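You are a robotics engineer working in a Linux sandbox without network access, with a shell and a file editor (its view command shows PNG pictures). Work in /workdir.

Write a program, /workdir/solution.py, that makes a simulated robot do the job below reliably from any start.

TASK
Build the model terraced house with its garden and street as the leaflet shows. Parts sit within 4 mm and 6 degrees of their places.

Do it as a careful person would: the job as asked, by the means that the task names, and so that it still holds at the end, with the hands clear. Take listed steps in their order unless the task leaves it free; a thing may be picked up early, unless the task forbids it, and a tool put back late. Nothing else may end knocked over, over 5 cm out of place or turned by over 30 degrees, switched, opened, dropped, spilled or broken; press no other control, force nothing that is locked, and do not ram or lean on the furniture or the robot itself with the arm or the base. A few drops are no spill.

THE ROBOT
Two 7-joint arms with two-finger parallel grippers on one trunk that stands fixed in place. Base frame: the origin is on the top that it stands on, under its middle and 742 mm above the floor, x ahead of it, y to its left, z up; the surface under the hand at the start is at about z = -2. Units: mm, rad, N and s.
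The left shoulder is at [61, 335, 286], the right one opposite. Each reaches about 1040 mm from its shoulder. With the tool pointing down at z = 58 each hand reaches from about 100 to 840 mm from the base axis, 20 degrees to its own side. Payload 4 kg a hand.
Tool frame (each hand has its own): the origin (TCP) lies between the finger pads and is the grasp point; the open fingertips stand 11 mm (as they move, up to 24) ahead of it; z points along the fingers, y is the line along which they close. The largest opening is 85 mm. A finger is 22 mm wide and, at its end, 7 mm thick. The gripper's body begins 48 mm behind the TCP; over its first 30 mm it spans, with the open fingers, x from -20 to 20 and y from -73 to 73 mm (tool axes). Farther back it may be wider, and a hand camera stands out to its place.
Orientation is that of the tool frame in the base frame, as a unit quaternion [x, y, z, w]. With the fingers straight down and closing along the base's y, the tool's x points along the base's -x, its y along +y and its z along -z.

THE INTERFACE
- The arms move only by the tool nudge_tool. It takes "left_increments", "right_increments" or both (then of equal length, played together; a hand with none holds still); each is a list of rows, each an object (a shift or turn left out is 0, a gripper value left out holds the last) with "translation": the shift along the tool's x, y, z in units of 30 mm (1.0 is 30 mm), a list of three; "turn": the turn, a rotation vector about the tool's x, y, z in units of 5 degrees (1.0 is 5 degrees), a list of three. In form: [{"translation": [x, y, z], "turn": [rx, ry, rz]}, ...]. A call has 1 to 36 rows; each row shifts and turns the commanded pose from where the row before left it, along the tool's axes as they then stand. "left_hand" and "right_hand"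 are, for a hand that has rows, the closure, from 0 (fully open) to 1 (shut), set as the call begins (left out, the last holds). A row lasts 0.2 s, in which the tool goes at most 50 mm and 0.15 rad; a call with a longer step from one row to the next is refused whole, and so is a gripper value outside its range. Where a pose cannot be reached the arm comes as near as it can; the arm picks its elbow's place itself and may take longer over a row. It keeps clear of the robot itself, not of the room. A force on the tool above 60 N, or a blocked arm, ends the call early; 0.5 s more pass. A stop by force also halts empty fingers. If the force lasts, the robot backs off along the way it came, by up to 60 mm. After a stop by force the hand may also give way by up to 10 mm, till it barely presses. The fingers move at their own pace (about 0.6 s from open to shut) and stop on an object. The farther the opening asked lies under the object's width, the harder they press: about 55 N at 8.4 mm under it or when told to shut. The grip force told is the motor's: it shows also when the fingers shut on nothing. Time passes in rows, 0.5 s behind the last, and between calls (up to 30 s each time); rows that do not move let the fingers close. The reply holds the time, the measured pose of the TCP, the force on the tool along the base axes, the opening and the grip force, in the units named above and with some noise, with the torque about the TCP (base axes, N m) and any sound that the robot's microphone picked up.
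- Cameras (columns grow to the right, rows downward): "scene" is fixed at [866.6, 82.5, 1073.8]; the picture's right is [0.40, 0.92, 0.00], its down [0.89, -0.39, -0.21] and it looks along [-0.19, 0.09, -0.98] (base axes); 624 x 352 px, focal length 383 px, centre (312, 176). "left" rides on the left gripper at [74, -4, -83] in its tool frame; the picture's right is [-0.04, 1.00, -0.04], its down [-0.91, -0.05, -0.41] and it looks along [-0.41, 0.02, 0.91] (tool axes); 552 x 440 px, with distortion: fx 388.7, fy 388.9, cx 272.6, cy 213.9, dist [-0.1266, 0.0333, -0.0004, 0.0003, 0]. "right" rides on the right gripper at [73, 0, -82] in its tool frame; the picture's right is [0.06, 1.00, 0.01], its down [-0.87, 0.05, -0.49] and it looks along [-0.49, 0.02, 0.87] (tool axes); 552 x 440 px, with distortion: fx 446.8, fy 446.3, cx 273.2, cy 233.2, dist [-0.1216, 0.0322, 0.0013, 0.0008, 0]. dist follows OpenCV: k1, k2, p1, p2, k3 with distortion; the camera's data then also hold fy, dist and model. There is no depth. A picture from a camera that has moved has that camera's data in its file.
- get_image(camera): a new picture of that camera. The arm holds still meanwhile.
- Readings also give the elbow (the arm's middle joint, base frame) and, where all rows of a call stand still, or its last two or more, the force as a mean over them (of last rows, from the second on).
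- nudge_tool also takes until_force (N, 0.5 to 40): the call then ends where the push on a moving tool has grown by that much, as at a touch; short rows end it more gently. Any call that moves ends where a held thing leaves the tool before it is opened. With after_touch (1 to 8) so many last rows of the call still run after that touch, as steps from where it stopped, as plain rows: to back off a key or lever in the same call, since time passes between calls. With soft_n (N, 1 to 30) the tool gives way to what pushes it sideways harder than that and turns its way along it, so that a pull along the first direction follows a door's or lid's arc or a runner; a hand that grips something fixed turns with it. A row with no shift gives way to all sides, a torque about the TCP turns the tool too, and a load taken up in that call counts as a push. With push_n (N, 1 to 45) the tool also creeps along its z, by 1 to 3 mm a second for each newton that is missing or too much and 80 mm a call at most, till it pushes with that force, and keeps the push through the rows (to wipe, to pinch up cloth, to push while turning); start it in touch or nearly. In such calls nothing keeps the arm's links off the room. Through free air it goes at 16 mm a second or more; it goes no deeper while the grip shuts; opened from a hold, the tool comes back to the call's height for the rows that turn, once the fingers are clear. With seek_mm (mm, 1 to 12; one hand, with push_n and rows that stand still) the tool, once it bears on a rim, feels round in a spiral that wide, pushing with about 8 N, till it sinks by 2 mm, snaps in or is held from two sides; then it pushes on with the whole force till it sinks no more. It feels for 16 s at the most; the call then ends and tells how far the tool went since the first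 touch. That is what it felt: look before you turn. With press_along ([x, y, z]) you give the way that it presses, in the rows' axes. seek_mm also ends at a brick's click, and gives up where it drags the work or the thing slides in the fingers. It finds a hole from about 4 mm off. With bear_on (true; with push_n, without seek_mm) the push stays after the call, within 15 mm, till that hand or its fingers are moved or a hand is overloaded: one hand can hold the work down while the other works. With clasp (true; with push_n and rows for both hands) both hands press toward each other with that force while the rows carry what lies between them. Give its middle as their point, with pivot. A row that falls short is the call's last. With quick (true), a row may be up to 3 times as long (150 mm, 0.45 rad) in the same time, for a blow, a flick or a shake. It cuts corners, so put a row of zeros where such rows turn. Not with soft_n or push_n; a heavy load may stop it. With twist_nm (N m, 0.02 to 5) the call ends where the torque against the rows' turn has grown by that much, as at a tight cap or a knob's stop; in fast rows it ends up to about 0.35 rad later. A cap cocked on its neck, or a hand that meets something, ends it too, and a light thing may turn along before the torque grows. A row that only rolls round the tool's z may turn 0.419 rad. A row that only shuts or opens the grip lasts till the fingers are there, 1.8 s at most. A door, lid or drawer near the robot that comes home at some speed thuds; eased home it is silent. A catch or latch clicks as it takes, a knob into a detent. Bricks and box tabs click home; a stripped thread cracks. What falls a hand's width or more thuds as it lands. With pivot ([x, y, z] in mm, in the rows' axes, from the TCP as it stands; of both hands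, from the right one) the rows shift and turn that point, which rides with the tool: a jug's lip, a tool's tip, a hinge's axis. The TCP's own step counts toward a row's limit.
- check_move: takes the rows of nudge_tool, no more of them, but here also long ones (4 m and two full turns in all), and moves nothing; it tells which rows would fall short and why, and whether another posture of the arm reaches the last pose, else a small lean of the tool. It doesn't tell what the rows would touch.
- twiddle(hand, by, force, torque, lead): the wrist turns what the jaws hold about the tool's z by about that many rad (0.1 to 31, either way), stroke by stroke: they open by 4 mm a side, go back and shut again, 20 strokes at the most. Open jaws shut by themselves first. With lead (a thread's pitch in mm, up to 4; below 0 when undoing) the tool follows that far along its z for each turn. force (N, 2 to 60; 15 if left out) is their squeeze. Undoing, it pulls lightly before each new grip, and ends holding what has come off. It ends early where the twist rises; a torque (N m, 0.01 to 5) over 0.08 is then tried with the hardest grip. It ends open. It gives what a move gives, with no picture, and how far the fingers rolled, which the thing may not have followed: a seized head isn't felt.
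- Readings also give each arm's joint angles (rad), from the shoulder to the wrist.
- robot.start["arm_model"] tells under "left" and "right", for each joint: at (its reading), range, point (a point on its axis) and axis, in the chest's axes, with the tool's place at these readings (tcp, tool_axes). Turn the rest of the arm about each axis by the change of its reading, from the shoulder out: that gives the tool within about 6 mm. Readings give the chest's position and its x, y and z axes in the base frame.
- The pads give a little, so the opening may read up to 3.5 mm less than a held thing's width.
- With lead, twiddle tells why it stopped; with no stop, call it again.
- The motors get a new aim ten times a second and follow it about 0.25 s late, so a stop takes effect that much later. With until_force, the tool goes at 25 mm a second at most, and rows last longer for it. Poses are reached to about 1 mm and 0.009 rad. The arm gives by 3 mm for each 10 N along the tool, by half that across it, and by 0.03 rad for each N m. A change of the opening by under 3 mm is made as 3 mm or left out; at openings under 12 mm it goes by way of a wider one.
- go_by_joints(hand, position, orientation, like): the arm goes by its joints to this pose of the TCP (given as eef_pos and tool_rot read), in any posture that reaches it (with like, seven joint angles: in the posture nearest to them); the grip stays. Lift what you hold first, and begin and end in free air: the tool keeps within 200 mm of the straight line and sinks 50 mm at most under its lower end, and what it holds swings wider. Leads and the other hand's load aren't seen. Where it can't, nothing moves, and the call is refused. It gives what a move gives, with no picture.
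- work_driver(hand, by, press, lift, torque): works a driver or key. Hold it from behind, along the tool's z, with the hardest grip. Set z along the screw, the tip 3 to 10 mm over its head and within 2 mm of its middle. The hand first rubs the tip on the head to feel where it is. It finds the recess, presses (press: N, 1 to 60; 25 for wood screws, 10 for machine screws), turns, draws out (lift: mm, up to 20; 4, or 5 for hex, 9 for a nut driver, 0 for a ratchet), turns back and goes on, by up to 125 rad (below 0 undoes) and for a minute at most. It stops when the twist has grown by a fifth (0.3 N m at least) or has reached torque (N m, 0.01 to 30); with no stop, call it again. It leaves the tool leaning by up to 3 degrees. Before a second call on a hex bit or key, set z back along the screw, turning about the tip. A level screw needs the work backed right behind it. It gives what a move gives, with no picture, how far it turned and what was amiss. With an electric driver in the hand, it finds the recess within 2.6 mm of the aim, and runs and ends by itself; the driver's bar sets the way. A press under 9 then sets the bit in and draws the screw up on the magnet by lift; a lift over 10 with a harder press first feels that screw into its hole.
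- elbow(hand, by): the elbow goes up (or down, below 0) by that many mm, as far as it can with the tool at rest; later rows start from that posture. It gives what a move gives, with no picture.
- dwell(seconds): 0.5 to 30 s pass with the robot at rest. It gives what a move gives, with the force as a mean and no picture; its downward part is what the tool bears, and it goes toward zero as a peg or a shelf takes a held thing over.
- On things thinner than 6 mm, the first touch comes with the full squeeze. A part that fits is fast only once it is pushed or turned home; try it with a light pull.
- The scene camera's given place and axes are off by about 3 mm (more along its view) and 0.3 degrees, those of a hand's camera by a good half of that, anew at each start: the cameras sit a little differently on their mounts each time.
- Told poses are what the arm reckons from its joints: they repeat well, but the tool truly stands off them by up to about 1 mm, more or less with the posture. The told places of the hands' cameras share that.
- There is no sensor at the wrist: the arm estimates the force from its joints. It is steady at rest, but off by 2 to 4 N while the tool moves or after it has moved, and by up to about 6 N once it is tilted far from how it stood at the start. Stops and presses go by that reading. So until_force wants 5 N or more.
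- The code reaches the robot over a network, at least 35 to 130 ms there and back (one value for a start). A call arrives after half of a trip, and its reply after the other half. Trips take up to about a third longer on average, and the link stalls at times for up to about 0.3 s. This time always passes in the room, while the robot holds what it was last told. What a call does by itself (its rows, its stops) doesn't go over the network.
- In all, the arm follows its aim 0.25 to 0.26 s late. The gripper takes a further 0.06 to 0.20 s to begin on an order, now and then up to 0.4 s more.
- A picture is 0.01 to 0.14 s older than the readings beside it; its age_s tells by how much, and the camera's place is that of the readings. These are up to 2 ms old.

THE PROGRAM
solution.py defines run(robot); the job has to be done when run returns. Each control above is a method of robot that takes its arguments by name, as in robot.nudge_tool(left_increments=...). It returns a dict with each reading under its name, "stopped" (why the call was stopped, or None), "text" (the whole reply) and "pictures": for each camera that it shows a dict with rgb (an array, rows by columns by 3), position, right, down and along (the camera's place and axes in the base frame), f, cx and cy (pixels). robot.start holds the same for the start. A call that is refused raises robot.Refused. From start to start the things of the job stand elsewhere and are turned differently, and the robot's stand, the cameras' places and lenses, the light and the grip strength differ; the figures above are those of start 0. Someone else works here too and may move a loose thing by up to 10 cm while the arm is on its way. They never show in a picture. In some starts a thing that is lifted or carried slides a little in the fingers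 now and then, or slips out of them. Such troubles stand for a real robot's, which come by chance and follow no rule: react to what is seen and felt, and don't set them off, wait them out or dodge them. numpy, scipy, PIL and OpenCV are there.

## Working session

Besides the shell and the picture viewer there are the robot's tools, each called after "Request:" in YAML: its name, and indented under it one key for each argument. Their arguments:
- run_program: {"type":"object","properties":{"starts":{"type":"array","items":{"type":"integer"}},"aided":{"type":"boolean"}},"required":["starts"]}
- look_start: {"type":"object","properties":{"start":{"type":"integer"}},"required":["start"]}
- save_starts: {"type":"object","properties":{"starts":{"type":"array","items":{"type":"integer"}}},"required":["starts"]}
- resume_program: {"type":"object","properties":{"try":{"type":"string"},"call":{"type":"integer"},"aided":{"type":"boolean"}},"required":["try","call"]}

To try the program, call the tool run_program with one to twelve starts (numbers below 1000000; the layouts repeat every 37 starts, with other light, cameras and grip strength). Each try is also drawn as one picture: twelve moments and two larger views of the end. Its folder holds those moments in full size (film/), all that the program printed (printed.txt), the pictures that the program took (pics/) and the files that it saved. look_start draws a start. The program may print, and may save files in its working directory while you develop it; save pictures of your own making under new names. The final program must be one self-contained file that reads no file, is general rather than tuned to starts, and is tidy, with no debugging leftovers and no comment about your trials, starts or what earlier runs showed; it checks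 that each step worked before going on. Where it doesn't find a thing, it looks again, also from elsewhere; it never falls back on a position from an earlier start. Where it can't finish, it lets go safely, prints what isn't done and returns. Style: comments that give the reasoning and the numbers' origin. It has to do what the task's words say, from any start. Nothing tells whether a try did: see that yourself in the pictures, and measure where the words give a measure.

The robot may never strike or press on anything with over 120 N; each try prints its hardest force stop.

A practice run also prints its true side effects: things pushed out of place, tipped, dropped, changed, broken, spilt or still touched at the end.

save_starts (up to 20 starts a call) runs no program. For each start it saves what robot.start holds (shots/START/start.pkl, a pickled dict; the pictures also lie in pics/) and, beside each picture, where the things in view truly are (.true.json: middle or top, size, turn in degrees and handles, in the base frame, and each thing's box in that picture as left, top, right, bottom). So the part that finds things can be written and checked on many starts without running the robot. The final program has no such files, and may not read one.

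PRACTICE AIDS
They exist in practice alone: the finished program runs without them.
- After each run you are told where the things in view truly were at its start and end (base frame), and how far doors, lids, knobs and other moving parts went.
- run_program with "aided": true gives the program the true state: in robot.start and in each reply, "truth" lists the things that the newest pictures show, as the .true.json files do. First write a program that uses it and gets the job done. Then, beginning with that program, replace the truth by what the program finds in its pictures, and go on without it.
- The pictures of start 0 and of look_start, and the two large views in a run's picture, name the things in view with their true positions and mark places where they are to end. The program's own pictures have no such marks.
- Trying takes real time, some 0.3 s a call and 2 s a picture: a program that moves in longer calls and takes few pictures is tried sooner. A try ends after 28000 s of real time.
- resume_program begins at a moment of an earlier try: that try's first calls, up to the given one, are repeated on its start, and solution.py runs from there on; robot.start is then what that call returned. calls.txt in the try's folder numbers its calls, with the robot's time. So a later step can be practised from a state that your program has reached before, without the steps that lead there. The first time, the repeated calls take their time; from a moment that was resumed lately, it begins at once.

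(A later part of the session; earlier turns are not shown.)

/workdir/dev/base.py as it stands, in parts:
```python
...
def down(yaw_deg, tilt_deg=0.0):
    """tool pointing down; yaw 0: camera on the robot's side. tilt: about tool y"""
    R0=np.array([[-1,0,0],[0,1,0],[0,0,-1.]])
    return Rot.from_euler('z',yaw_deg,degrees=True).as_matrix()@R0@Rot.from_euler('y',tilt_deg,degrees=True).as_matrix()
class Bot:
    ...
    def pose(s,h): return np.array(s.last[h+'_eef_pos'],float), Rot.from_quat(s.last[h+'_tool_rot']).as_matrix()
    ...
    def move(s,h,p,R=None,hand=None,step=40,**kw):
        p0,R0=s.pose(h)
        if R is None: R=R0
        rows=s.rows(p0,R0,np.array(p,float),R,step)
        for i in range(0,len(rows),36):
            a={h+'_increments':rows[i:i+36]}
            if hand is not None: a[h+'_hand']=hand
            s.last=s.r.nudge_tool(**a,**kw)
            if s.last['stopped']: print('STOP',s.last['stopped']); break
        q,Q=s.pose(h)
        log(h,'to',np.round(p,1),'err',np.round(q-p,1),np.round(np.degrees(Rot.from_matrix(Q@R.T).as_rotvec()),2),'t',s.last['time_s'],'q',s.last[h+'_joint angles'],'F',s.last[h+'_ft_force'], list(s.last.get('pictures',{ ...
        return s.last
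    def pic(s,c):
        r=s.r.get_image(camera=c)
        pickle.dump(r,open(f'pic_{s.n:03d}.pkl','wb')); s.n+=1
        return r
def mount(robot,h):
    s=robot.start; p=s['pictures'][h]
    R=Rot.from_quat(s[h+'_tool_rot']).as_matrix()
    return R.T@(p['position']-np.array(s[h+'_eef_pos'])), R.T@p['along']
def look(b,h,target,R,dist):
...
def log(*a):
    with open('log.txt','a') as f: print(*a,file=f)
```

```bash
cd /workdir; cat > dev/mont.py <<'EOF'
import cv2, numpy as np, pickle, sys
def load(run,i):
    r=pickle.load(open(f'{run}/pic_{i:03d}.pkl','rb'))
    return list(r['pictures'].values())[0]
def mont(ims,cols,out,scale=1.0,labels=None):
    ims=[cv2.resize(np.ascontiguousarray(i),None,fx=scale,fy=scale,interpolation=cv2.INTER_CUBIC if scale>1 else cv2.INTER_AREA) for i in ims]
    H=max(i.shape[0] for i in ims); W=max(i.shape[1] for i in ims)
    ims=[cv2.copyMakeBorder(i,0,H-i.shape[0],0,W-i.shape[1],cv2.BORDER_CONSTANT) for i in ims]
    if labels:
        for im,l in zip(ims,labels):
            cv2.putText(im,str(l),(4,18),0,0.6,(0,0,0),3); cv2.putText(im,str(l),(4,18),0,0.6,(255,255,0),1)
    while len(ims)%cols: ims.append(np.zeros_like(ims[0]))
    cv2.imwrite(out,np.vstack([np.hstack(ims[i:i+cols]) for i in range(0,len(ims),cols)])[:,:,::-1])
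if __name__=='__main__':
    run=sys.argv[1]; cols=int(sys.argv[2]); sc=float(sys.argv[3]); idx=[int(a) for a in sys.argv[4:]]
    mont([load(run,i)['rgb'] for i in idx],cols,'tmp/a.png',sc,idx)
EOF
cut -c1-130 runs/005_start0/log.txt; python3 dev/mont.py runs/005_start0 3 1.2 0 2 4 5 6 7 8 9 10
```

```text
left to [450 560 330] err [-0.7  0.3 -0.3] [-0.11  0.    0.  ] t 1.6 q [-0.124, 0.372, 0.621, 1.382, -0.216, 1.457, -2.403] F [-0.
right to [499.7 161.2 256.6] err [-5.  -7.4  1.3] [-0.13 -0.32 -0.22] t 4.0 q [0.787, 1.133, -0.098, 0.119, -0.01, 1.984, 2.302] F
right to [551.2 230.3 256.6] err [-50.9 -68.2   0.5] [ 0.16 -0.59 78.92] t 8.8 q [0.78, 1.178, -0.323, 0.024, 0.19, 2.005, 2.108] 
right to [620.3 178.8 256.6] err [-34.8  -6.3  -0.5] [-0.37 -0.79 45.73] t 13.8 q [0.763, 1.169, -0.014, 0.037, 0.019, 1.785, 0.03
right to [568.8 109.7 256.6] err [ 5.5 24.4 -0.7] [-0.09 -0.47 56.21] t 18.9 q [0.791, 1.187, -0.714, 0.03, 0.855, 1.897, -1.353] 
right to [506.9 113.6 173.4] err [-0.5 -0.5 -0.5] [ 0.1  -0.02 -0.24] t 21.4 q [0.695, 1.052, -0.522, 0.66, 0.541, 1.646, -2.58] F
right to [587.4 104.9 173.4] err [ 0.8  0.5 -0.2] [-0.24  0.02  0.09] t 24.6 q [0.492, 1.037, -0.789, 0.817, 0.815, 1.393, -1.059]
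right to [662.7 116.7 153.8] err [0.2 0.  0.6] [0.08 0.24 0.35] t 26.1 q [0.611, 1.264, -0.737, 0.244, 0.819, 1.567, -0.764] F [-2
right to [662.7 236.7 153.8] err [  -1.6 -104.6    0. ] [ 0.32 -0.21  0.26] t 27.5 q [0.696, 1.339, -0.719, 0.021, 0.826, 1.648, -
right to [710.2 176.7 151.4] err [-48.8 -44.8   2.7] [  0.5  -32.21   0.14] t 28.5 q [0.696, 1.339, -0.719, 0.021, 0.826, 1.648, -
right to [560 100 220] err [0.  0.  0.6] [0.24 0.24 0.16] t 31.8 q [0.51, 1.072, -0.906, 0.572, 0.764, 1.679, 0.62] F [0.3, 0.1, -
right to [589.8 107.8 187.5] err [-0.2  0.4 -1.7] [-0.22  0.02 -0.24] t 33.9 q [0.665, 1.157, -0.792, 0.469, 0.974, 1.695, 1.384] 
right to [586.3 231.9 187.5] err [ 0.4 -1.1  0.3] [-0.06 -0.07 -0.02] t 36.7 q [0.777, 1.234, -0.923, 0.272, 1.026, 1.529, 2.505] 
right to [ 500 -100  260] err [-1.   0.6  0. ] [ 0.34 -0.11 -0.23] t 39.6 q [-0.119, 0.764, -1.201, 1.356, 0.703, 1.477, 2.101] F 
right to [ 526.5 -128.8  262.4] err [-0.2  0.6 -0.2] [-0.24  0.17 -0.08] t 40.7 q [-0.056, 0.937, -1.148, 0.986, 0.632, 1.806, 2.3
right to [450.4 -51.8 119.5] err [ 0.5 -1.1  0.4] [ 0.16  0.   -0.06] t 44.0 q [0.194, 0.717, -0.682, 1.651, 0.527, 0.963, 0.541] 
right to [ 629.9 -126.1   92.5] err [ 0.9  0.8 -0.7] [0.06 0.27 0.46] t 45.8 q [-0.082, 1.005, -0.747, 1.208, 0.51, 1.077, 1.005] 
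right to [583.7 -25.3 137.1] err [ 0.  -0.3  0.6] [-0.38 -0.24 -0.43] t 49.0 q [0.374, 0.998, -0.323, 0.845, 0.185, 1.473, -0.613]
right to [ 500 -150  300] err [-0.3 -0.9 -0.8] [ 0.11 -0.23 -0.11] t 51.1 q [0.159, 0.433, -0.354, 1.36, 0.148, 1.372, -0.513] F [
left to [450.9 410.9 218.2] err [-0.1  0.  -0.1] [ 0.11 -0.18 -0.01] t 52.9 q [0.192, 0.518, 0.564, 1.567, -0.183, 1.379, -2.74] F
left to [456.1 482.8 156.7] err [-0.2 -0.5  0.3] [-0.26 -0.08 -0.2 ] t 56.5 q [-0.56, 0.641, 0.056, 1.564, -0.354, 1.279, -0.62] F
left to [471.3 626.9 107.5] err [-0.1  0.6 -0.4] [0.12 0.37 0.44] t 58.5 q [-0.737, 0.916, 0.086, 1.168, -0.307, 1.438, -0.504] F 
left to [492.4 603.2 107.5] err [-0.2 -0.9 -0.1] [ 0.11 -0.07 -0.5 ] t 61.1 q [-0.503, 0.976, -0.044, 1.033, 0.164, 1.55, 0.265] F
left to [514.8 397.9 156.7] err [0.6 0.5 0.7] [0.07 0.03 0.23] t 63.1 q [-0.166, 0.817, -0.168, 1.215, 0.204, 1.55, 0.145] F [-0.6
left to [650 420 200] err [ 0.6  1.1 -0.6] [-0.11 -0.    0.11] t 64.7 q [-0.23, 0.78, -0.164, 1.049, 0.115, 1.319, 0.084] F [0.6, 
left to [664.9 348.7 102.9] err [-0.7 -1.8  0.5] [-0.14 -0.18 -0.21] t 66.2 q [-0.065, 1.121, -0.129, 0.675, 0.113, 1.613, -0.012]
left to [693.6 493.5  90.1] err [-2.9 -0.5  0.1] [ 0.11 -0.3  -0.01] t 71.6 q [-0.206, 1.407, 0.995, 0.035, -0.923, 1.965, 0.255] 
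left to [641.3 388.9  97.3] err [ 49.4 104.4  -8.1] [  8.17  -8.   -89.76] t 72.6 q [-0.208, 1.408, 0.993, 0.033, -0.923, 1.965, 0
left to [676.5 526.3  85.7] err [ 12.4 -31.3   3.1] [  8.25  -7.58 -86.2 ] t 73.9 q [-0.215, 1.407, 1.009, 0.04, -0.951, 1.967, 0.
left to [641.3 330.1 104.2] err [ 0.3 -0.2  0.9] [-0.29 -0.14  0.47] t 77.4 q [0.684, 1.22, 1.412, 1.281, -0.969, 1.393, -1.044] F
left to [676.5 473.5  89.3] err [0.7 0.1 0.3] [-0.38  0.37 -0.36] t 79.0 q [0.37, 1.251, 1.346, 1.122, -0.986, 1.356, -0.885] F [-
left to [637.4 351.3 106.5] err [ 0.3 -0.6 -1.3] [ 0.34 -0.34  0.11] t 82.3 q [0.545, 1.237, 1.494, 1.323, -1.229, 1.573, -2.377] 
left to [676.5 496.5  92.4] err [-0.3  0.2 -0.5] [0.   0.34 0.11] t 83.9 q [0.178, 1.29, 1.431, 1.011, -1.255, 1.609, -2.325] F [0
left to [500 420 300] err [-0.2 -0.1 -0.1] [-0.08 -0.24 -0.32] t 87.3 q [0.607, 0.707, 1.534, 1.489, -0.71, 1.607, -0.682] F [-0.3
```

View /workdir/tmp/a.png

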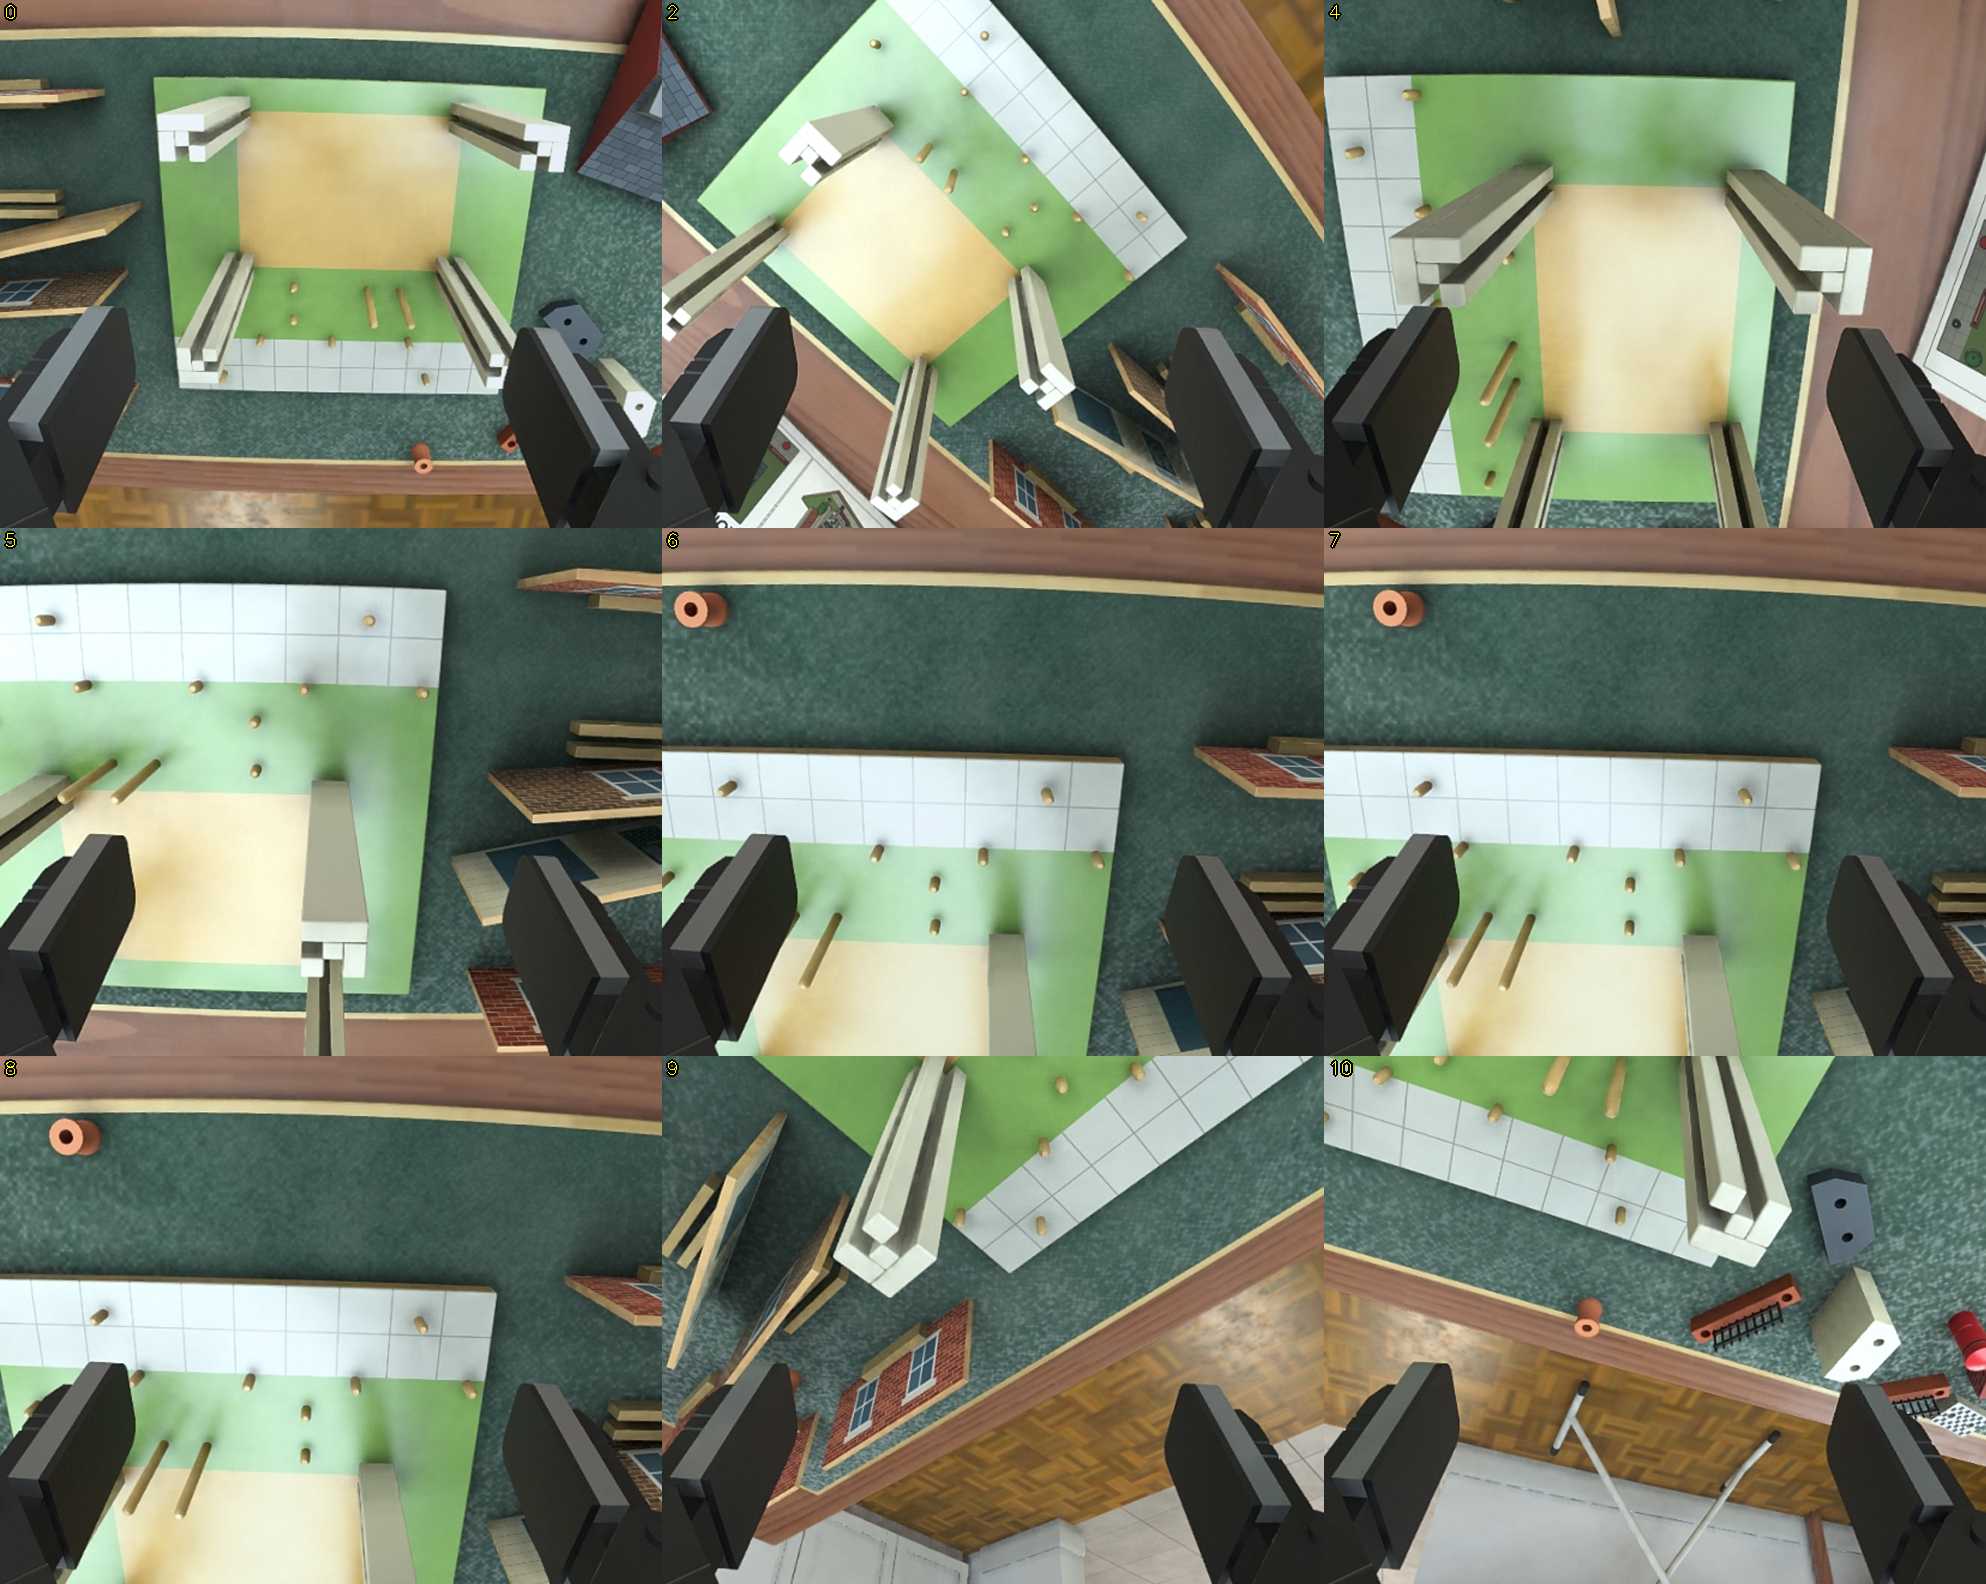

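```bash
cd /workdir; python3 dev/mont.py runs/005_start0 3 1.2 11 14 15 16 17 18 20 21 24 25 26 27
```

```text
(no output)
```

View /workdir/tmp/a.png

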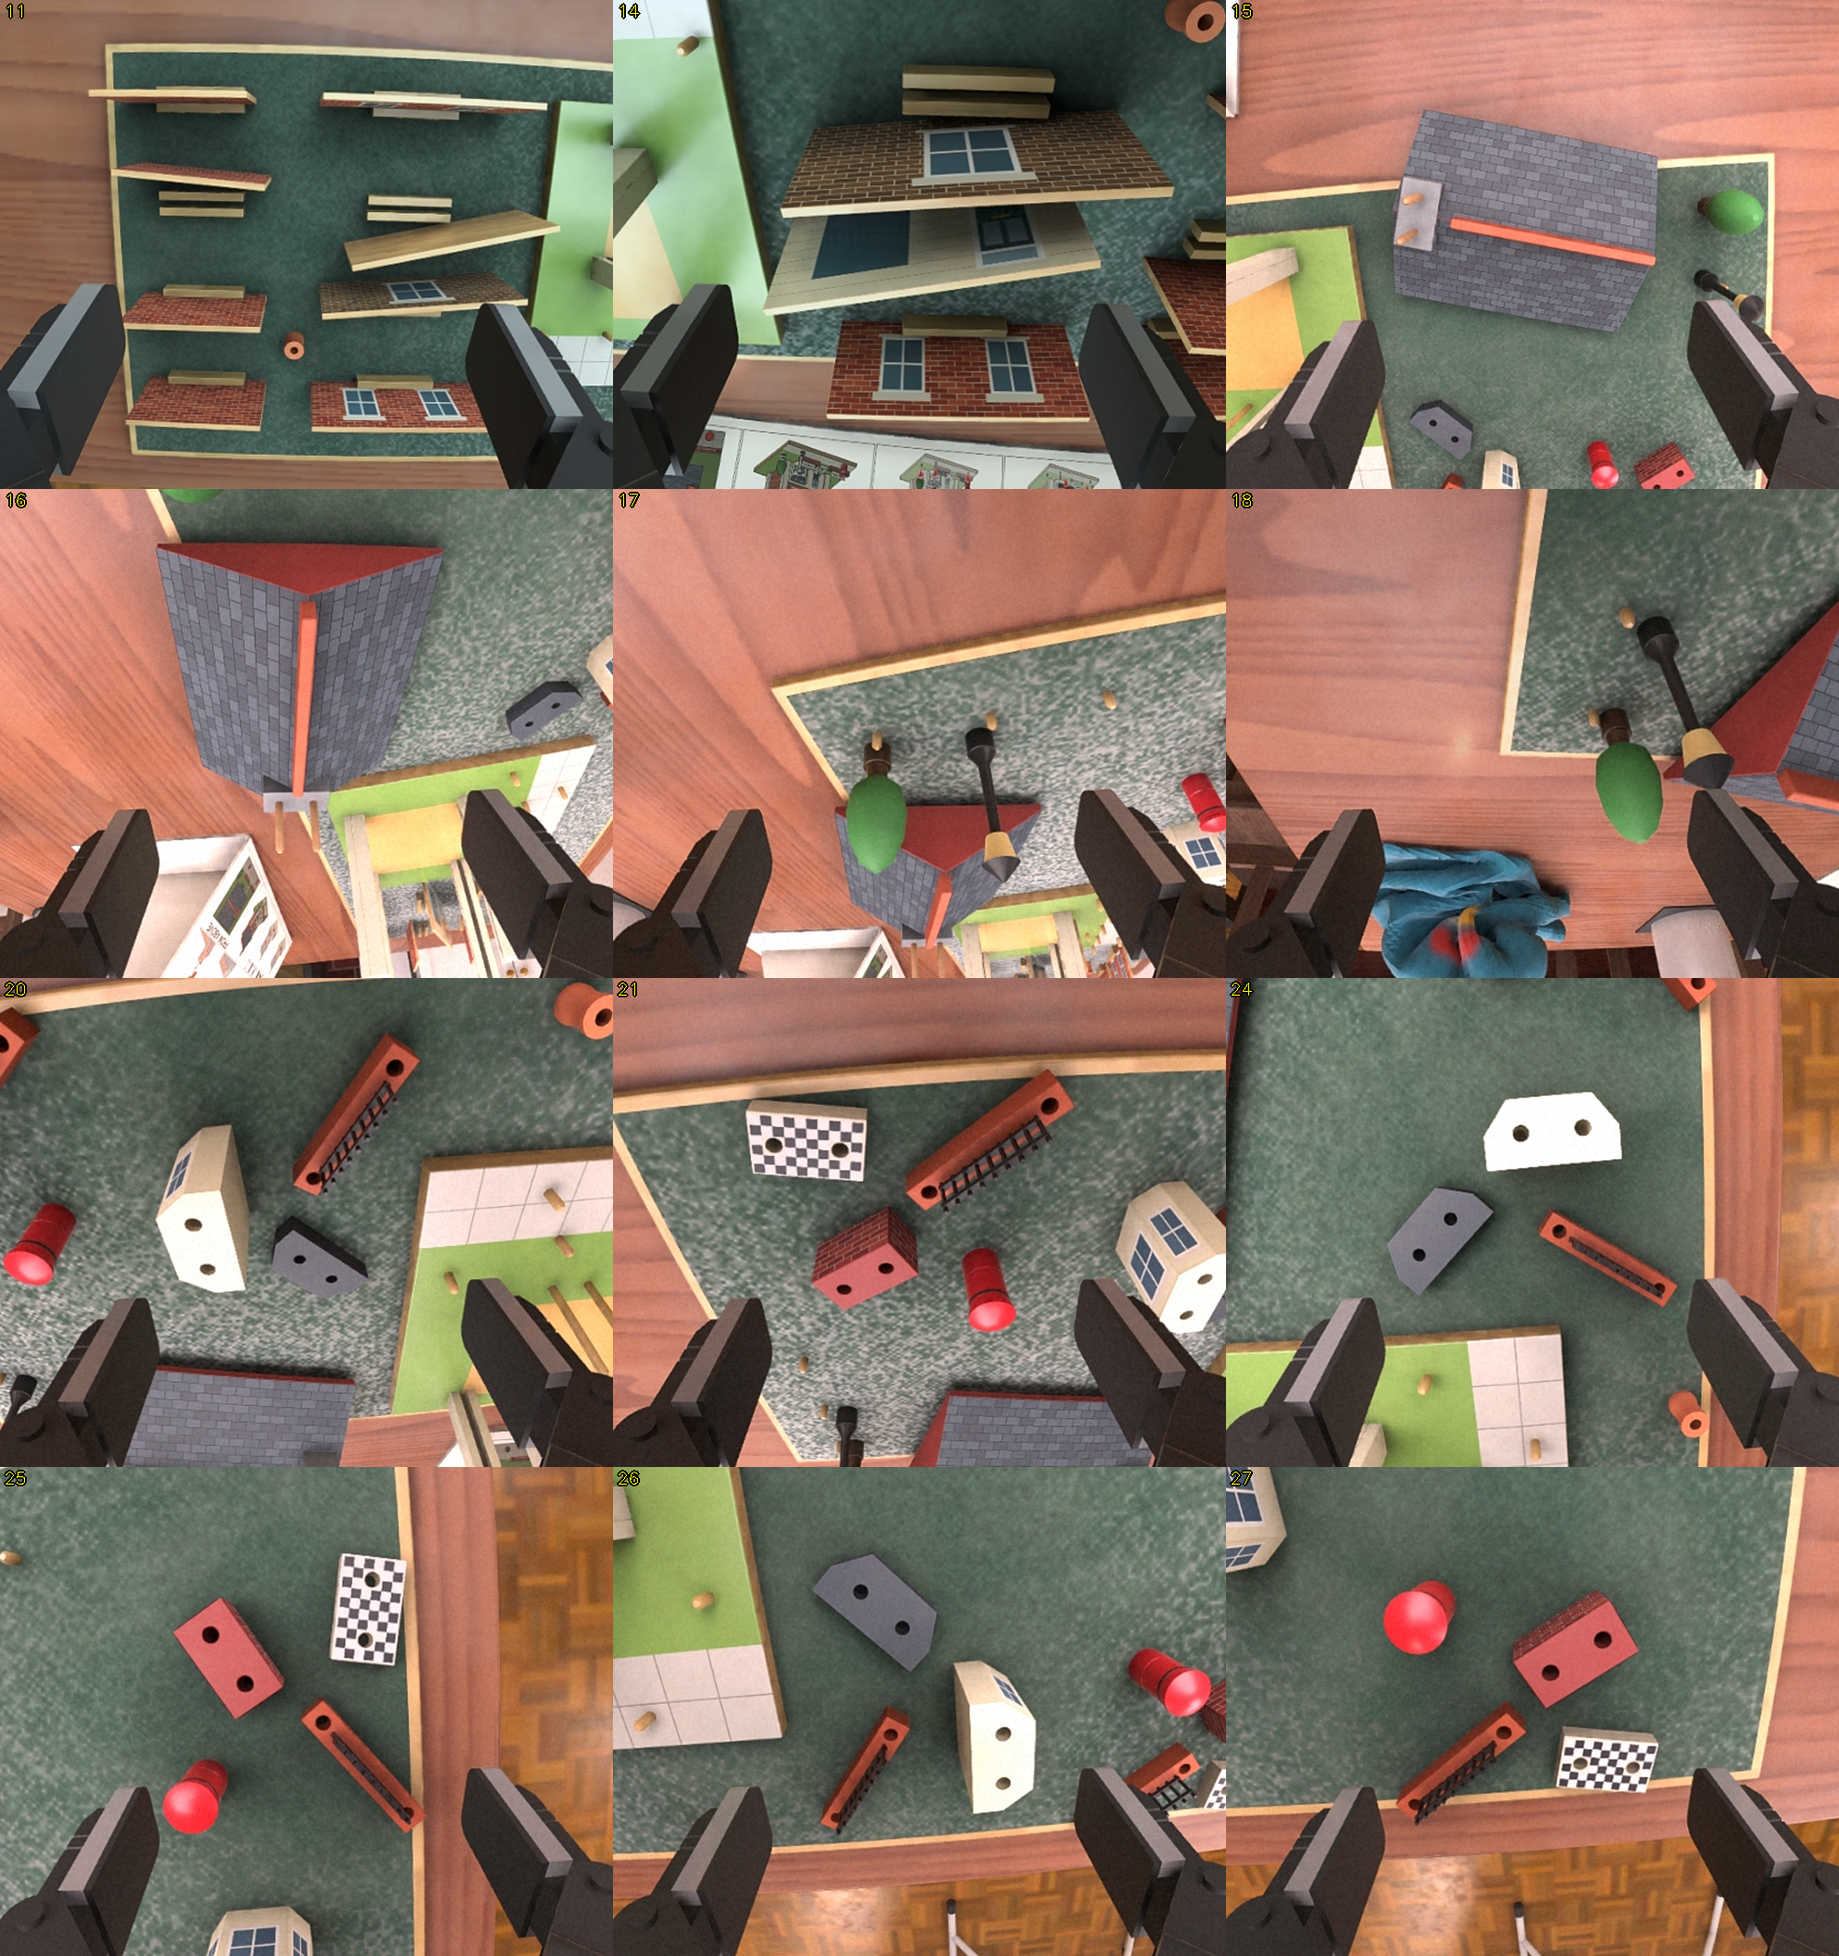

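```bash
cd /workdir; cat > dev/cam.py <<'EOF'
import numpy as np, cv2
from mont import *
def proj(p,X):
    R=np.stack([p['right'],p['down'],p['along']]); c=(np.asarray(X,float)-p['position'])@R.T
    x=c[...,0]/c[...,2]; y=c[...,1]/c[...,2]
    k1,k2,p1,p2,k3=p.get('dist',np.zeros(5)); r=x*x+y*y; g=1+r*(k1+r*(k2+r*k3))
    return np.stack([(x*g+2*p1*x*y+p2*(r+2*x*x))*p['f']+p['cx'],(y*g+p1*(r+2*y*y)+2*p2*x*y)*p.get('fy',p['f'])+p['cy']],-1)
def ortho(p,O,U,V,ur,vr,res,grid=10):
    us=np.arange(ur[0],ur[1],1/res); vs=np.arange(vr[1],vr[0],-1/res)
    X=np.array(O,float)+us[None,:,None]*np.array(U)+vs[:,None,None]*np.array(V)
    uv=proj(p,X).astype(np.float32)-0.5
    im=cv2.remap(p['rgb'],uv[...,0],uv[...,1],cv2.INTER_CUBIC); ov=im.copy()
    for u in range(int(np.ceil(ur[0]/grid))*grid,int(ur[1]),grid):
        x=int(round((u-ur[0])*res)); cv2.line(ov,(x,0),(x,len(vs)),(0,0,255),1); cv2.putText(im,str(u),(x+1,10),0,0.35,(255,0,255),1); cv2.putText(ov,str(u),(x+1,10),0,0.35,(255,0,255),1)
    for v in range(int(np.ceil(vr[0]/grid))*grid,int(vr[1]),grid):
        y=int(round((vr[1]-v)*res)); cv2.line(ov,(0,y),(len(us),y),(0,0,255),1); cv2.putText(im,str(v),(1,y-1),0,0.35,(255,0,255),1); cv2.putText(ov,str(v),(1,y-1),0,0.35,(255,0,255),1)
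    return cv2.addWeighted(im,0.75,ov,0.25,0)
def axes(yaw):
    a=np.radians(yaw); return np.array([np.cos(a),np.sin(a),0]),np.array([-np.sin(a),np.cos(a),0])
EOF
cd dev; python3 -c "
from cam import *
run='../runs/005_start0'
U,V=axes(92)
a=ortho(load(run,2),[550,170,18],U,V,(-125,125),(-115,115),4)
b=ortho(load(run,0),[550,170,148],U,V,(-100,100),(-60,100),5)
mont([a,b],2,'../tmp/a.png')
"
```

```text
(no output)
```

View /workdir/tmp/a.png

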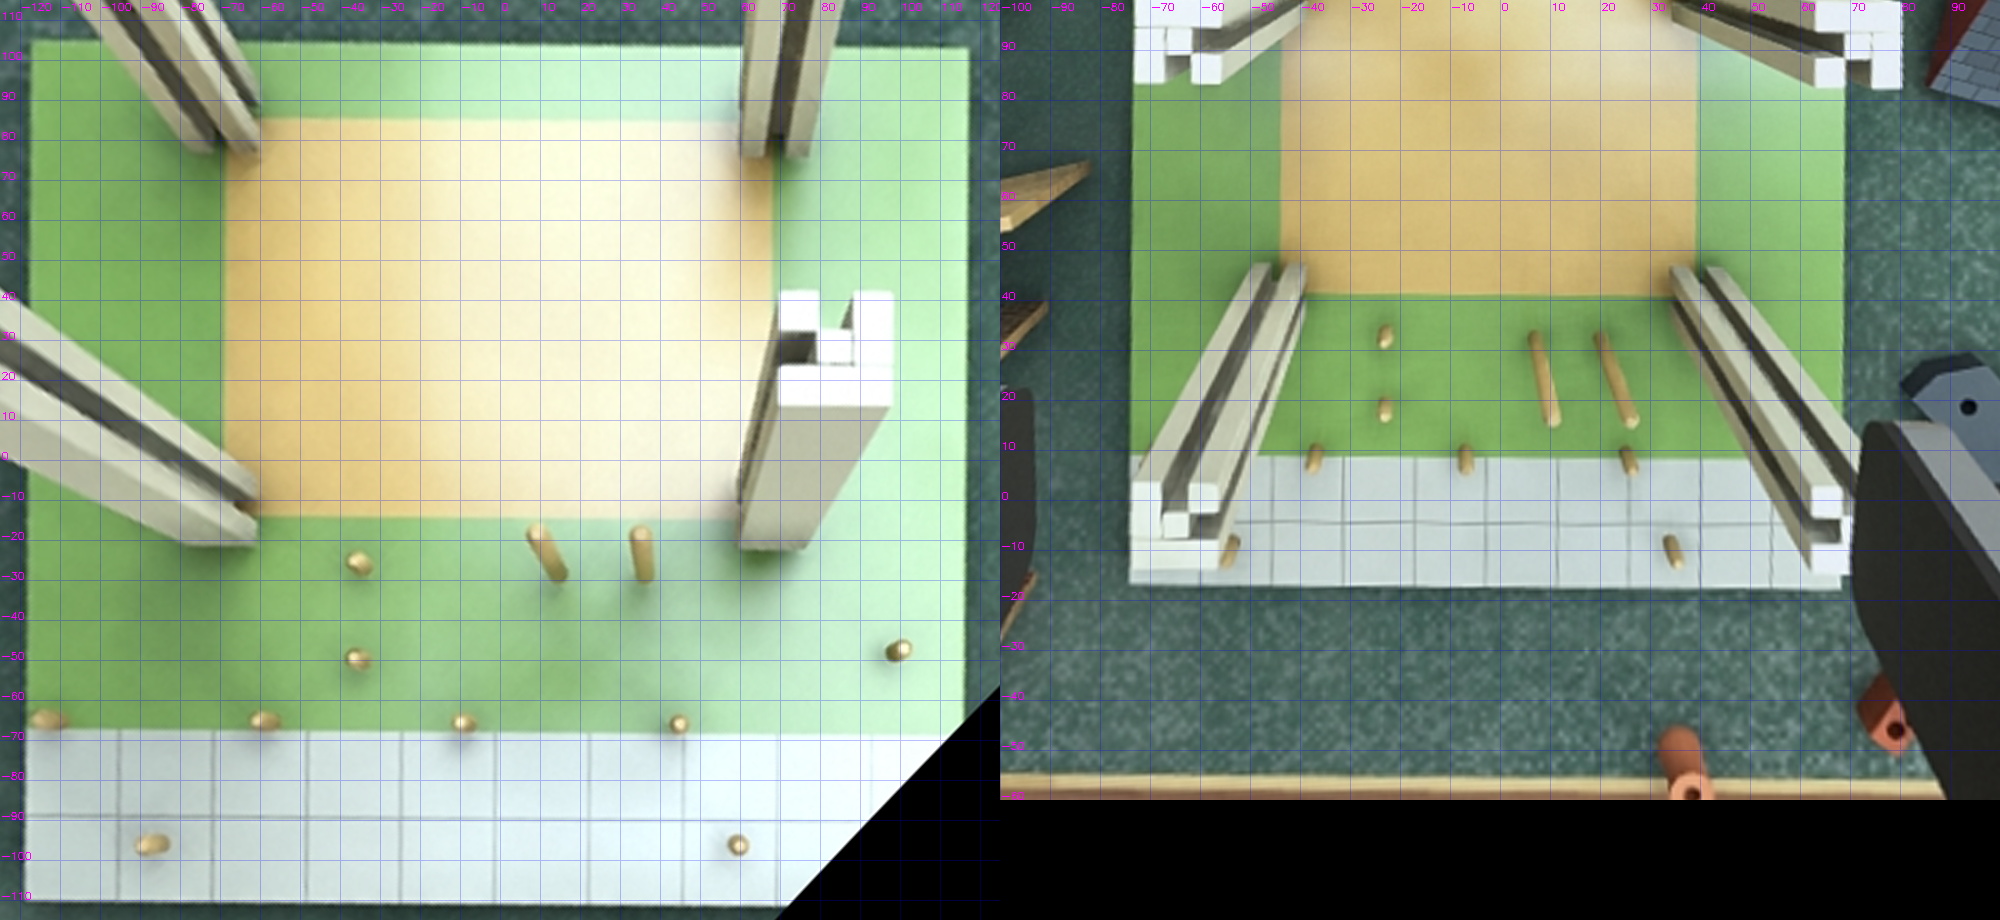

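```bash
cd /workdir; cat > dev/e3.py <<'EOF'
def run(robot):
    b=Bot(robot)
    h='right'
    def show(tag):
        p,R=b.pose(h); log(tag,p,np.round(np.degrees(Rot.from_matrix(R@down(-90).T).as_rotvec()),2),b.last[h+'_ft_force'],b.last[h+'_width'],b.last[h+'_grasp_force'],b.last['time_s'],b.last['stopped'])
    def n(rows,**k):
        b.last=robot.nudge_tool(right_increments=rows,**k)
    b.move(h,[500,-50,260],down(-90)); show('at')
    for i in range(2): n([{}]); show('zero')
    for d in (0.3,0.3,0.3,0.3,-0.3,-0.3,-0.3,-0.3,-0.3,1,-1,3,-3):
        n([{'translation':[d/30,0,0]}]); show(f'x{d}')
    for d in (0.3,0.3,0.3,-0.3,-0.3,-0.3,1,-1):
        n([{'translation':[0,d/30,0]}]); show(f'y{d}')
    for d in (0.2,0.2,0.2,-0.2,-0.2,-0.2):
        n([{'turn':[0,0,d/5]}]); show(f'rz{d}')
    for i in range(5):
        n([{'translation':[0,0,2/30]}]*2,until_force=6); show('down4')
    n([{'translation':[0,0,5/30]}]*12,until_force=6); show('down60')
    n([{}]*3); show('rest'); log(b.last['text'])
    # hand's portrait
    b.move(h,[500,-50,300],down(-90))
    t=time.time()
    q=b.last['right_joint angles']; q=list(q); q[2]=0; q[4]=0
    b.last=robot.go_by_joints(hand='right',position=[500,-50,330],orientation=Rot.from_matrix(down(-90)).as_quat().tolist(),like=q); log(q,b.last['text'],time.time()-t)
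    b.move('left',[497,400,330],down(-90))
    b.move('left',[500,190,330],down(-90,-66))
    b.pic('left')
    for c in (0.25,0.5,0.75,0.85,0.9,1.0):
        n([{}],right_hand=c); show(f'c{c}')
        if c in (0.5,1.0): b.pic('left'); b.pic('right')
    for yaw in (0,-90,-270):
        q=list(b.last['right_joint angles']); q[6]=2.2+np.radians(yaw)
        t=time.time()
        b.last=robot.go_by_joints(hand='right',position=[500,-50,330],orientation=Rot.from_matrix(down(yaw)).as_quat().tolist(),like=q); log(q,b.last['right_joint angles'],b.last['right_eef_pos'],b.last['time_s'],time.time()-t)
        if yaw==0: b.pic('left')
    n([{}],right_hand=0.0); show('open'); b.pic('left')
    r=robot.check_move(right_increments=[{'translation':[0,20,0]}]); log(r)
EOF
cat dev/base.py dev/e3.py > solution.py
```

```text
(no output)
```

Request:
run_program:
  starts: [0]
  aided: true

```text
start 0: the program ran to its end; ended at 76 s after 59 calls; force stops 0; side effects: none; picture: runs/006_start0/film.png
truly, at the start (base frame, mm): model house plot middle [550.0, 170.0, 77.0], turned 92.0 degrees; yard wall middle [582.0, -46.0, 38.0], turned -83.0 degrees; front door wall middle [542.0, -31.0, 38.0], turned 104.0 degrees; two window wall middle [455.0, -53.0, 38.0], turned -88.0 degrees; two window wall middle [670.0, -47.0, 38.0], turned 92.0 degrees; plain brick wall middle [602.0, -196.0, 38.0], turned -88.0 degrees; plain brick wall middle [674.0, -194.0, 38.0], turned 91.0 degrees; plain brick wall middle [460.0, -208.0, 38.0], turned -89.0 degrees; plain brick wall middle [509.0, -196.0, 38.0], turned -93.0 degrees; bay window middle [652.0, 384.0, 29.0], turned -177.0 degrees; bay roof middle [600.0, 341.0, 12.0], turned -134.0 degrees;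 slate roof middle [443.0, 411.0, 49.0], turned 76.0 degrees; chimney stack middle [651.0, 515.0, 18.0], turned -149.0 degrees; chimney pot middle [635.0, -127.0, 16.0], turned 169.0 degrees; tiled path middle [706.0, 531.0, 11.0], turned 171.0 degrees; garden railing middle [678.0, 326.0, 22.0], turned 147.0 degrees
truly, at the end (base frame, mm): model house plot middle [550.0, 170.0, 77.0], turned 92.0 degrees; yard wall middle [582.0, -46.0, 38.0], turned -83.0 degrees; front door wall middle [542.0, -31.0, 38.0], turned 104.0 degrees; two window wall middle [455.0, -53.0, 38.0], turned -88.0 degrees; two window wall middle [670.0, -47.0, 38.0], turned 92.0 degrees; plain brick wall middle [602.0, -196.0, 38.0], turned -88.0 degrees; plain brick wall middle [674.0, -194.0, 38.0], turned 91.0 degrees; plain brick wall middle [460.0, -208.0, 38.0], turned -89.0 degrees; plain brick wall middle [509.0, -196.0, 38.0], turned -93.0 degrees; bay window middle [652.0, 384.0, 29.0], turned -177.0 degrees; bay roof middle [600.0, 341.0, 12.0], turned -134.0 degrees; slate roof middle [443.0, 411.0, 49.0], turned 76.0 degrees; chimney stack middle [651.0, 515.0, 18.0], turned -149.0 degrees; chimney pot middle [635.0, -127.0, 16.0], turned 169.0 degrees; tiled path middle [706.0, 531.0, 11.0], turned 171.0 degrees; garden railing middle [678.0, 326.0, 22.0], turned 147.0 degrees
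```

```bash
cd /workdir; R=$(ls -d runs/* | tail -1); grep -v "^left_\|^chest" $R/log.txt | cut -c1-330; cd dev; python3 -c "
from cam import *
run='../$R'
O=[500,-50,330]
ims=[ortho(load(run,i),O,[1,0,0],[0,0,1],(-110,110),(-35,165),3) for i in (0,1,3,5)]+[load(run,i)['rgb'] for i in (2,4)]
mont(ims,3,'../tmp/a.png')
"
```

```text
right to [500 -50 260] err [ 0.2 -0.2  0.4] [ 0.16  0.   -0.16] t 3.2 q [0.712, 0.543, 0.26, 1.285, -0.138, 1.332, 1.114] F [-0.9, -0.9, -1.0] []
at [500.2 -50.2 260.4] [ 0.16  0.   -0.16] [-0.9, -0.9, -1.0] 85.2 0.2 3.2 None
zero [500.  -49.8 260.2] [-0.    0.16  0.08] [0.1, -0.2, -0.4] 85.2 0.1 4.1 None
zero [500.  -49.8 260.3] [0.   0.   0.08] [0.0, -0.2, -0.4] 85.2 0.1 4.9 None
x0.3 [500.  -49.7 260.3] [0.   0.   0.08] [0.1, -0.2, -0.3] 85.2 0.0 5.8 None
x0.3 [500.  -49.8 260.3] [0.   0.   0.08] [0.0, -0.2, -0.4] 85.2 0.0 6.6 None
x0.3 [500.4 -48.8 260.2] [-0.    0.16  0.08] [-0.6, 0.4, -2.1] 85.2 0.1 7.5 None
x0.3 [500.4 -48.9 260.1] [-0.    0.16  0.08] [-0.6, 0.4, -2.2] 85.2 0.1 8.3 None
x-0.3 [500.4 -48.8 260.2] [0.   0.   0.08] [-0.6, 0.4, -2.1] 85.2 0.0 9.2 None
x-0.3 [500.4 -48.9 260.1] [-0.    0.16  0.08] [-0.6, 0.4, -2.1] 85.2 0.0 10.1 None
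x-0.3 [499.8 -49.7 260.3] [0.   0.   0.08] [-0.4, 0.5, -3.3] 85.2 0.1 10.9 None
x-0.3 [499.8 -49.7 260.3] [0.   0.   0.08] [-0.4, 0.5, -3.4] 85.2 0.1 11.8 None
x-0.3 [499.8 -49.7 260.3] [-0.    0.16  0.08] [-0.3, 0.5, -3.4] 85.2 0.0 12.6 None
x1 [499.8 -49.7 260.3] [0.   0.   0.08] [-0.3, 0.5, -3.4] 85.2 0.1 13.5 None
x-1 [499.8 -49.7 260.3] [0.   0.   0.08] [-0.4, 0.4, -3.4] 85.2 0.0 14.3 None
x3 [499.7 -47.4 260.1] [0.   0.   0.08] [0.4, -0.7, -2.5] 85.2 0.0 15.2 None
x-3 [499.7 -50.  260.1] [-0.    0.16  0.08] [-1.2, -1.2, -0.9] 85.2 0.0 16.0 None
y0.3 [499.8 -50.1 260. ] [0.   0.   0.08] [-1.2, -1.2, -1.0] 85.2 0.0 16.9 None
y0.3 [499.8 -50.1 260. ] [-0.    0.16  0.08] [-1.3, -1.3, -0.9] 85.2 0.1 17.7 None
y0.3 [501.  -50.4 259.9] [-0.    0.16 -0.  ] [-1.6, -0.9, -1.0] 85.2 0.1 18.6 None
y-0.3 [501.  -50.4 259.8] [-0.    0.16  0.08] [-1.5, -0.9, -1.0] 85.2 0.0 19.5 None
y-0.3 [499.8 -49.8 259.8] [0.   0.   0.08] [-1.9, -0.2, -2.0] 85.2 0.0 20.3 None
y-0.3 [499.9 -49.9 259.9] [0.   0.   0.08] [-1.9, -0.2, -1.9] 85.2 0.1 21.2 None
y1 [500.8 -50.7 259.6] [-0.    0.16 -0.  ] [-1.8, 0.8, -1.7] 85.2 0.0 22.1 None
y-1 [499.9 -50.1 259.6] [0.   0.   0.08] [-0.7, 0.8, -2.2] 85.2 0.0 22.9 None
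rz0.2 [500.  -50.1 259.7] [0.   0.   0.08] [-0.7, 0.6, -2.1] 85.2 0.1 23.8 None
rz0.2 [499.9 -50.1 259.7] [-0.08  0.08 -0.4 ] [-1.4, -0.3, -1.6] 85.2 0.1 24.7 None
rz0.2 [500.  -50.2 259.7] [-0.08  0.08 -0.4 ] [-1.4, -0.1, -1.8] 85.2 0.0 25.5 None
rz-0.2 [500.  -50.2 259.7] [ 0.   0.  -0.4] [-1.3, -0.1, -1.9] 85.2 0.0 26.4 None
rz-0.2 [500.  -50.1 259.7] [-0.08  0.08 -0.4 ] [-1.4, -0.1, -1.8] 85.2 0.1 27.2 None
rz-0.2 [500.  -50.2 259.6] [-0.    0.16 -0.  ] [-2.2, 1.0, -0.8] 85.2 0.0 28.1 None
down4 [500.1 -50.  256.2] [-0.    0.16  0.08] [-1.4, 1.0, -0.4] 85.2 0.1 29.1 None
down4 [500.4 -50.1 252.2] [-0.    0.16  0.08] [-1.8, -0.6, -1.0] 85.2 0.1 30.1 None
down4 [499.9 -50.4 247.8] [-0.    0.16  0.08] [-2.1, -0.2, 0.1] 85.2 0.0 31.2 None
down4 [500.4 -50.2 244.1] [-0.    0.16  0.08] [-1.3, 0.1, -0.5] 85.2 0.0 32.2 None
down4 [499.5 -49.8 239.8] [-0.    0.16  0.08] [-2.1, -1.5, 0.5] 85.2 0.0 33.3 None
down60 [499.2 -50.8 179.8] [-0.    0.16  0.08] [-0.7, 0.4, -0.5] 85.2 0.0 36.3 None
rest [499.6 -50.6 180.1] [0.   0.   0.08] [-0.8, 0.5, -0.5] 85.2 0.0 37.6 None
time_s: 37.6
right_eef_pos: [499.6, -50.6, 180.1]
right_tool_rot: [0.707, 0.708, 0.0, 0.0]
right_ft_force: [-0.8, 0.5, -0.5]
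right_mean force: [-0.77, 0.44, -0.44]
right_moment: [-0.08, -0.25, 0.19]
right_width: 85.2
right_grasp_force: 0.0
right_joint angles: [0.716, 0.611, 0.255, 1.436, -0.162, 1.114, 1.14]
right_elbow: [247.0, -175.2, 629.0]
right joints allow a turn about the tool's z of: [4.887, -2.793]
right to [500 -50 300] err [-0.1  0.6  0.6] [0.16 0.   0.08] t 39.0 q [0.703, 0.524, 0.248, 1.185, -0.124, 1.447, 1.1] F [-0.9, -2.6, -0.5] []
[0.703, 0.524, 0, 1.185, 0, 1.447, 1.1] time_s: 40.4
right_eef_pos: [500.4, -49.8, 329.4]
right_tool_rot: [0.707, 0.707, -0.001, -0.001]
right_ft_force: [-1.9, 0.1, -3.3]
right_moment: [-0.11, -0.28, -0.16]
right_width: 85.2
right_grasp_force: 0.1
right_joint angles: [0.588, 0.517, 0.047, 1.096, -0.024, 1.532, 1.025]
right_elbow: [235.9, -219.1, 652.0]
left to [497 400 330] err [-0.5  0.2 -0.7] [0.08 0.24 0.16] t 43.5 q [0.017, 0.321, 0.257, 1.407, -0.079, 1.429, -1.335] F [-0.5, -0.6, 0.9] []
left to [500 190 330] err [ 0.1 -0.2  0.9] [-0.12 -0.14  0.09] t 45.9 q [-0.302, 0.532, 0.021, 1.696, -1.059, 1.557, -0.845] F [0.0, -0.6, 1.8] []
c0.25 [499.9 -49.6 329.6] [-0.    0.16  0.08] [-1.4, 0.8, -2.7] 63.9 0.0 47.3 None
c0.5 [499.9 -49.6 329.6] [-0.    0.16  0.08] [-1.5, 0.7, -2.7] 42.5 0.0 48.5 None
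c0.75 [499.9 -49.6 329.6] [-0.    0.16  0.08] [-1.4, 0.7, -2.8] 21.1 0.0 49.9 None
c0.85 [499.9 -49.6 329.6] [-0.    0.16  0.08] [-1.4, 0.7, -2.7] 13.3 0.0 51.0 None
c0.9 [499.9 -49.6 329.6] [-0.    0.16  0.08] [-1.4, 0.7, -2.8] 8.4 0.0 52.0 None
c1.0 [499.9 -49.6 329.6] [-0.    0.16  0.08] [-1.5, 0.7, -2.7] 0.0 44.2 53.2 None
[0.59, 0.515, 0.047, 1.096, -0.024, 1.532, np.float64(2.2)] [0.445, 0.529, -0.225, 1.091, 0.113, 1.534, 2.499] [500.0, -50.1, 329.5] 58.7 4.22853946685791
[0.445, 0.529, -0.225, 1.091, 0.113, 1.534, np.float64(0.6292036732051036)] [0.344, 0.555, -0.431, 1.08, 0.223, 1.553, 0.853] [499.8, -50.0, 330.2] 64.5 4.475142240524292
[0.344, 0.555, -0.431, 1.08, 0.223, 1.553, np.float64(-2.5123889803846895)] [0.307, 0.565, -0.51, 1.08, 0.267, 1.555, -2.318] [500.2, -49.9, 330.0] 74.4 7.760260820388794
open [500.2 -49.9 329.7] [   0.     -0.25 -179.84] [-2.4, 0.2, -3.2] 85.2 0.0 75.9 None
{'stopped': None, 'text': "right hand would fall short: row 1 (row 1: the arm would meet the robot's body; short by 57.0 mm and 0.0 rad; no clear posture reaches the last pose from here; it does with the tool turned by [0.0, -0.262, 0.0] rad about the base axes)", 'right hand would fall short': "row 1 (row 1: the arm would meet 
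```

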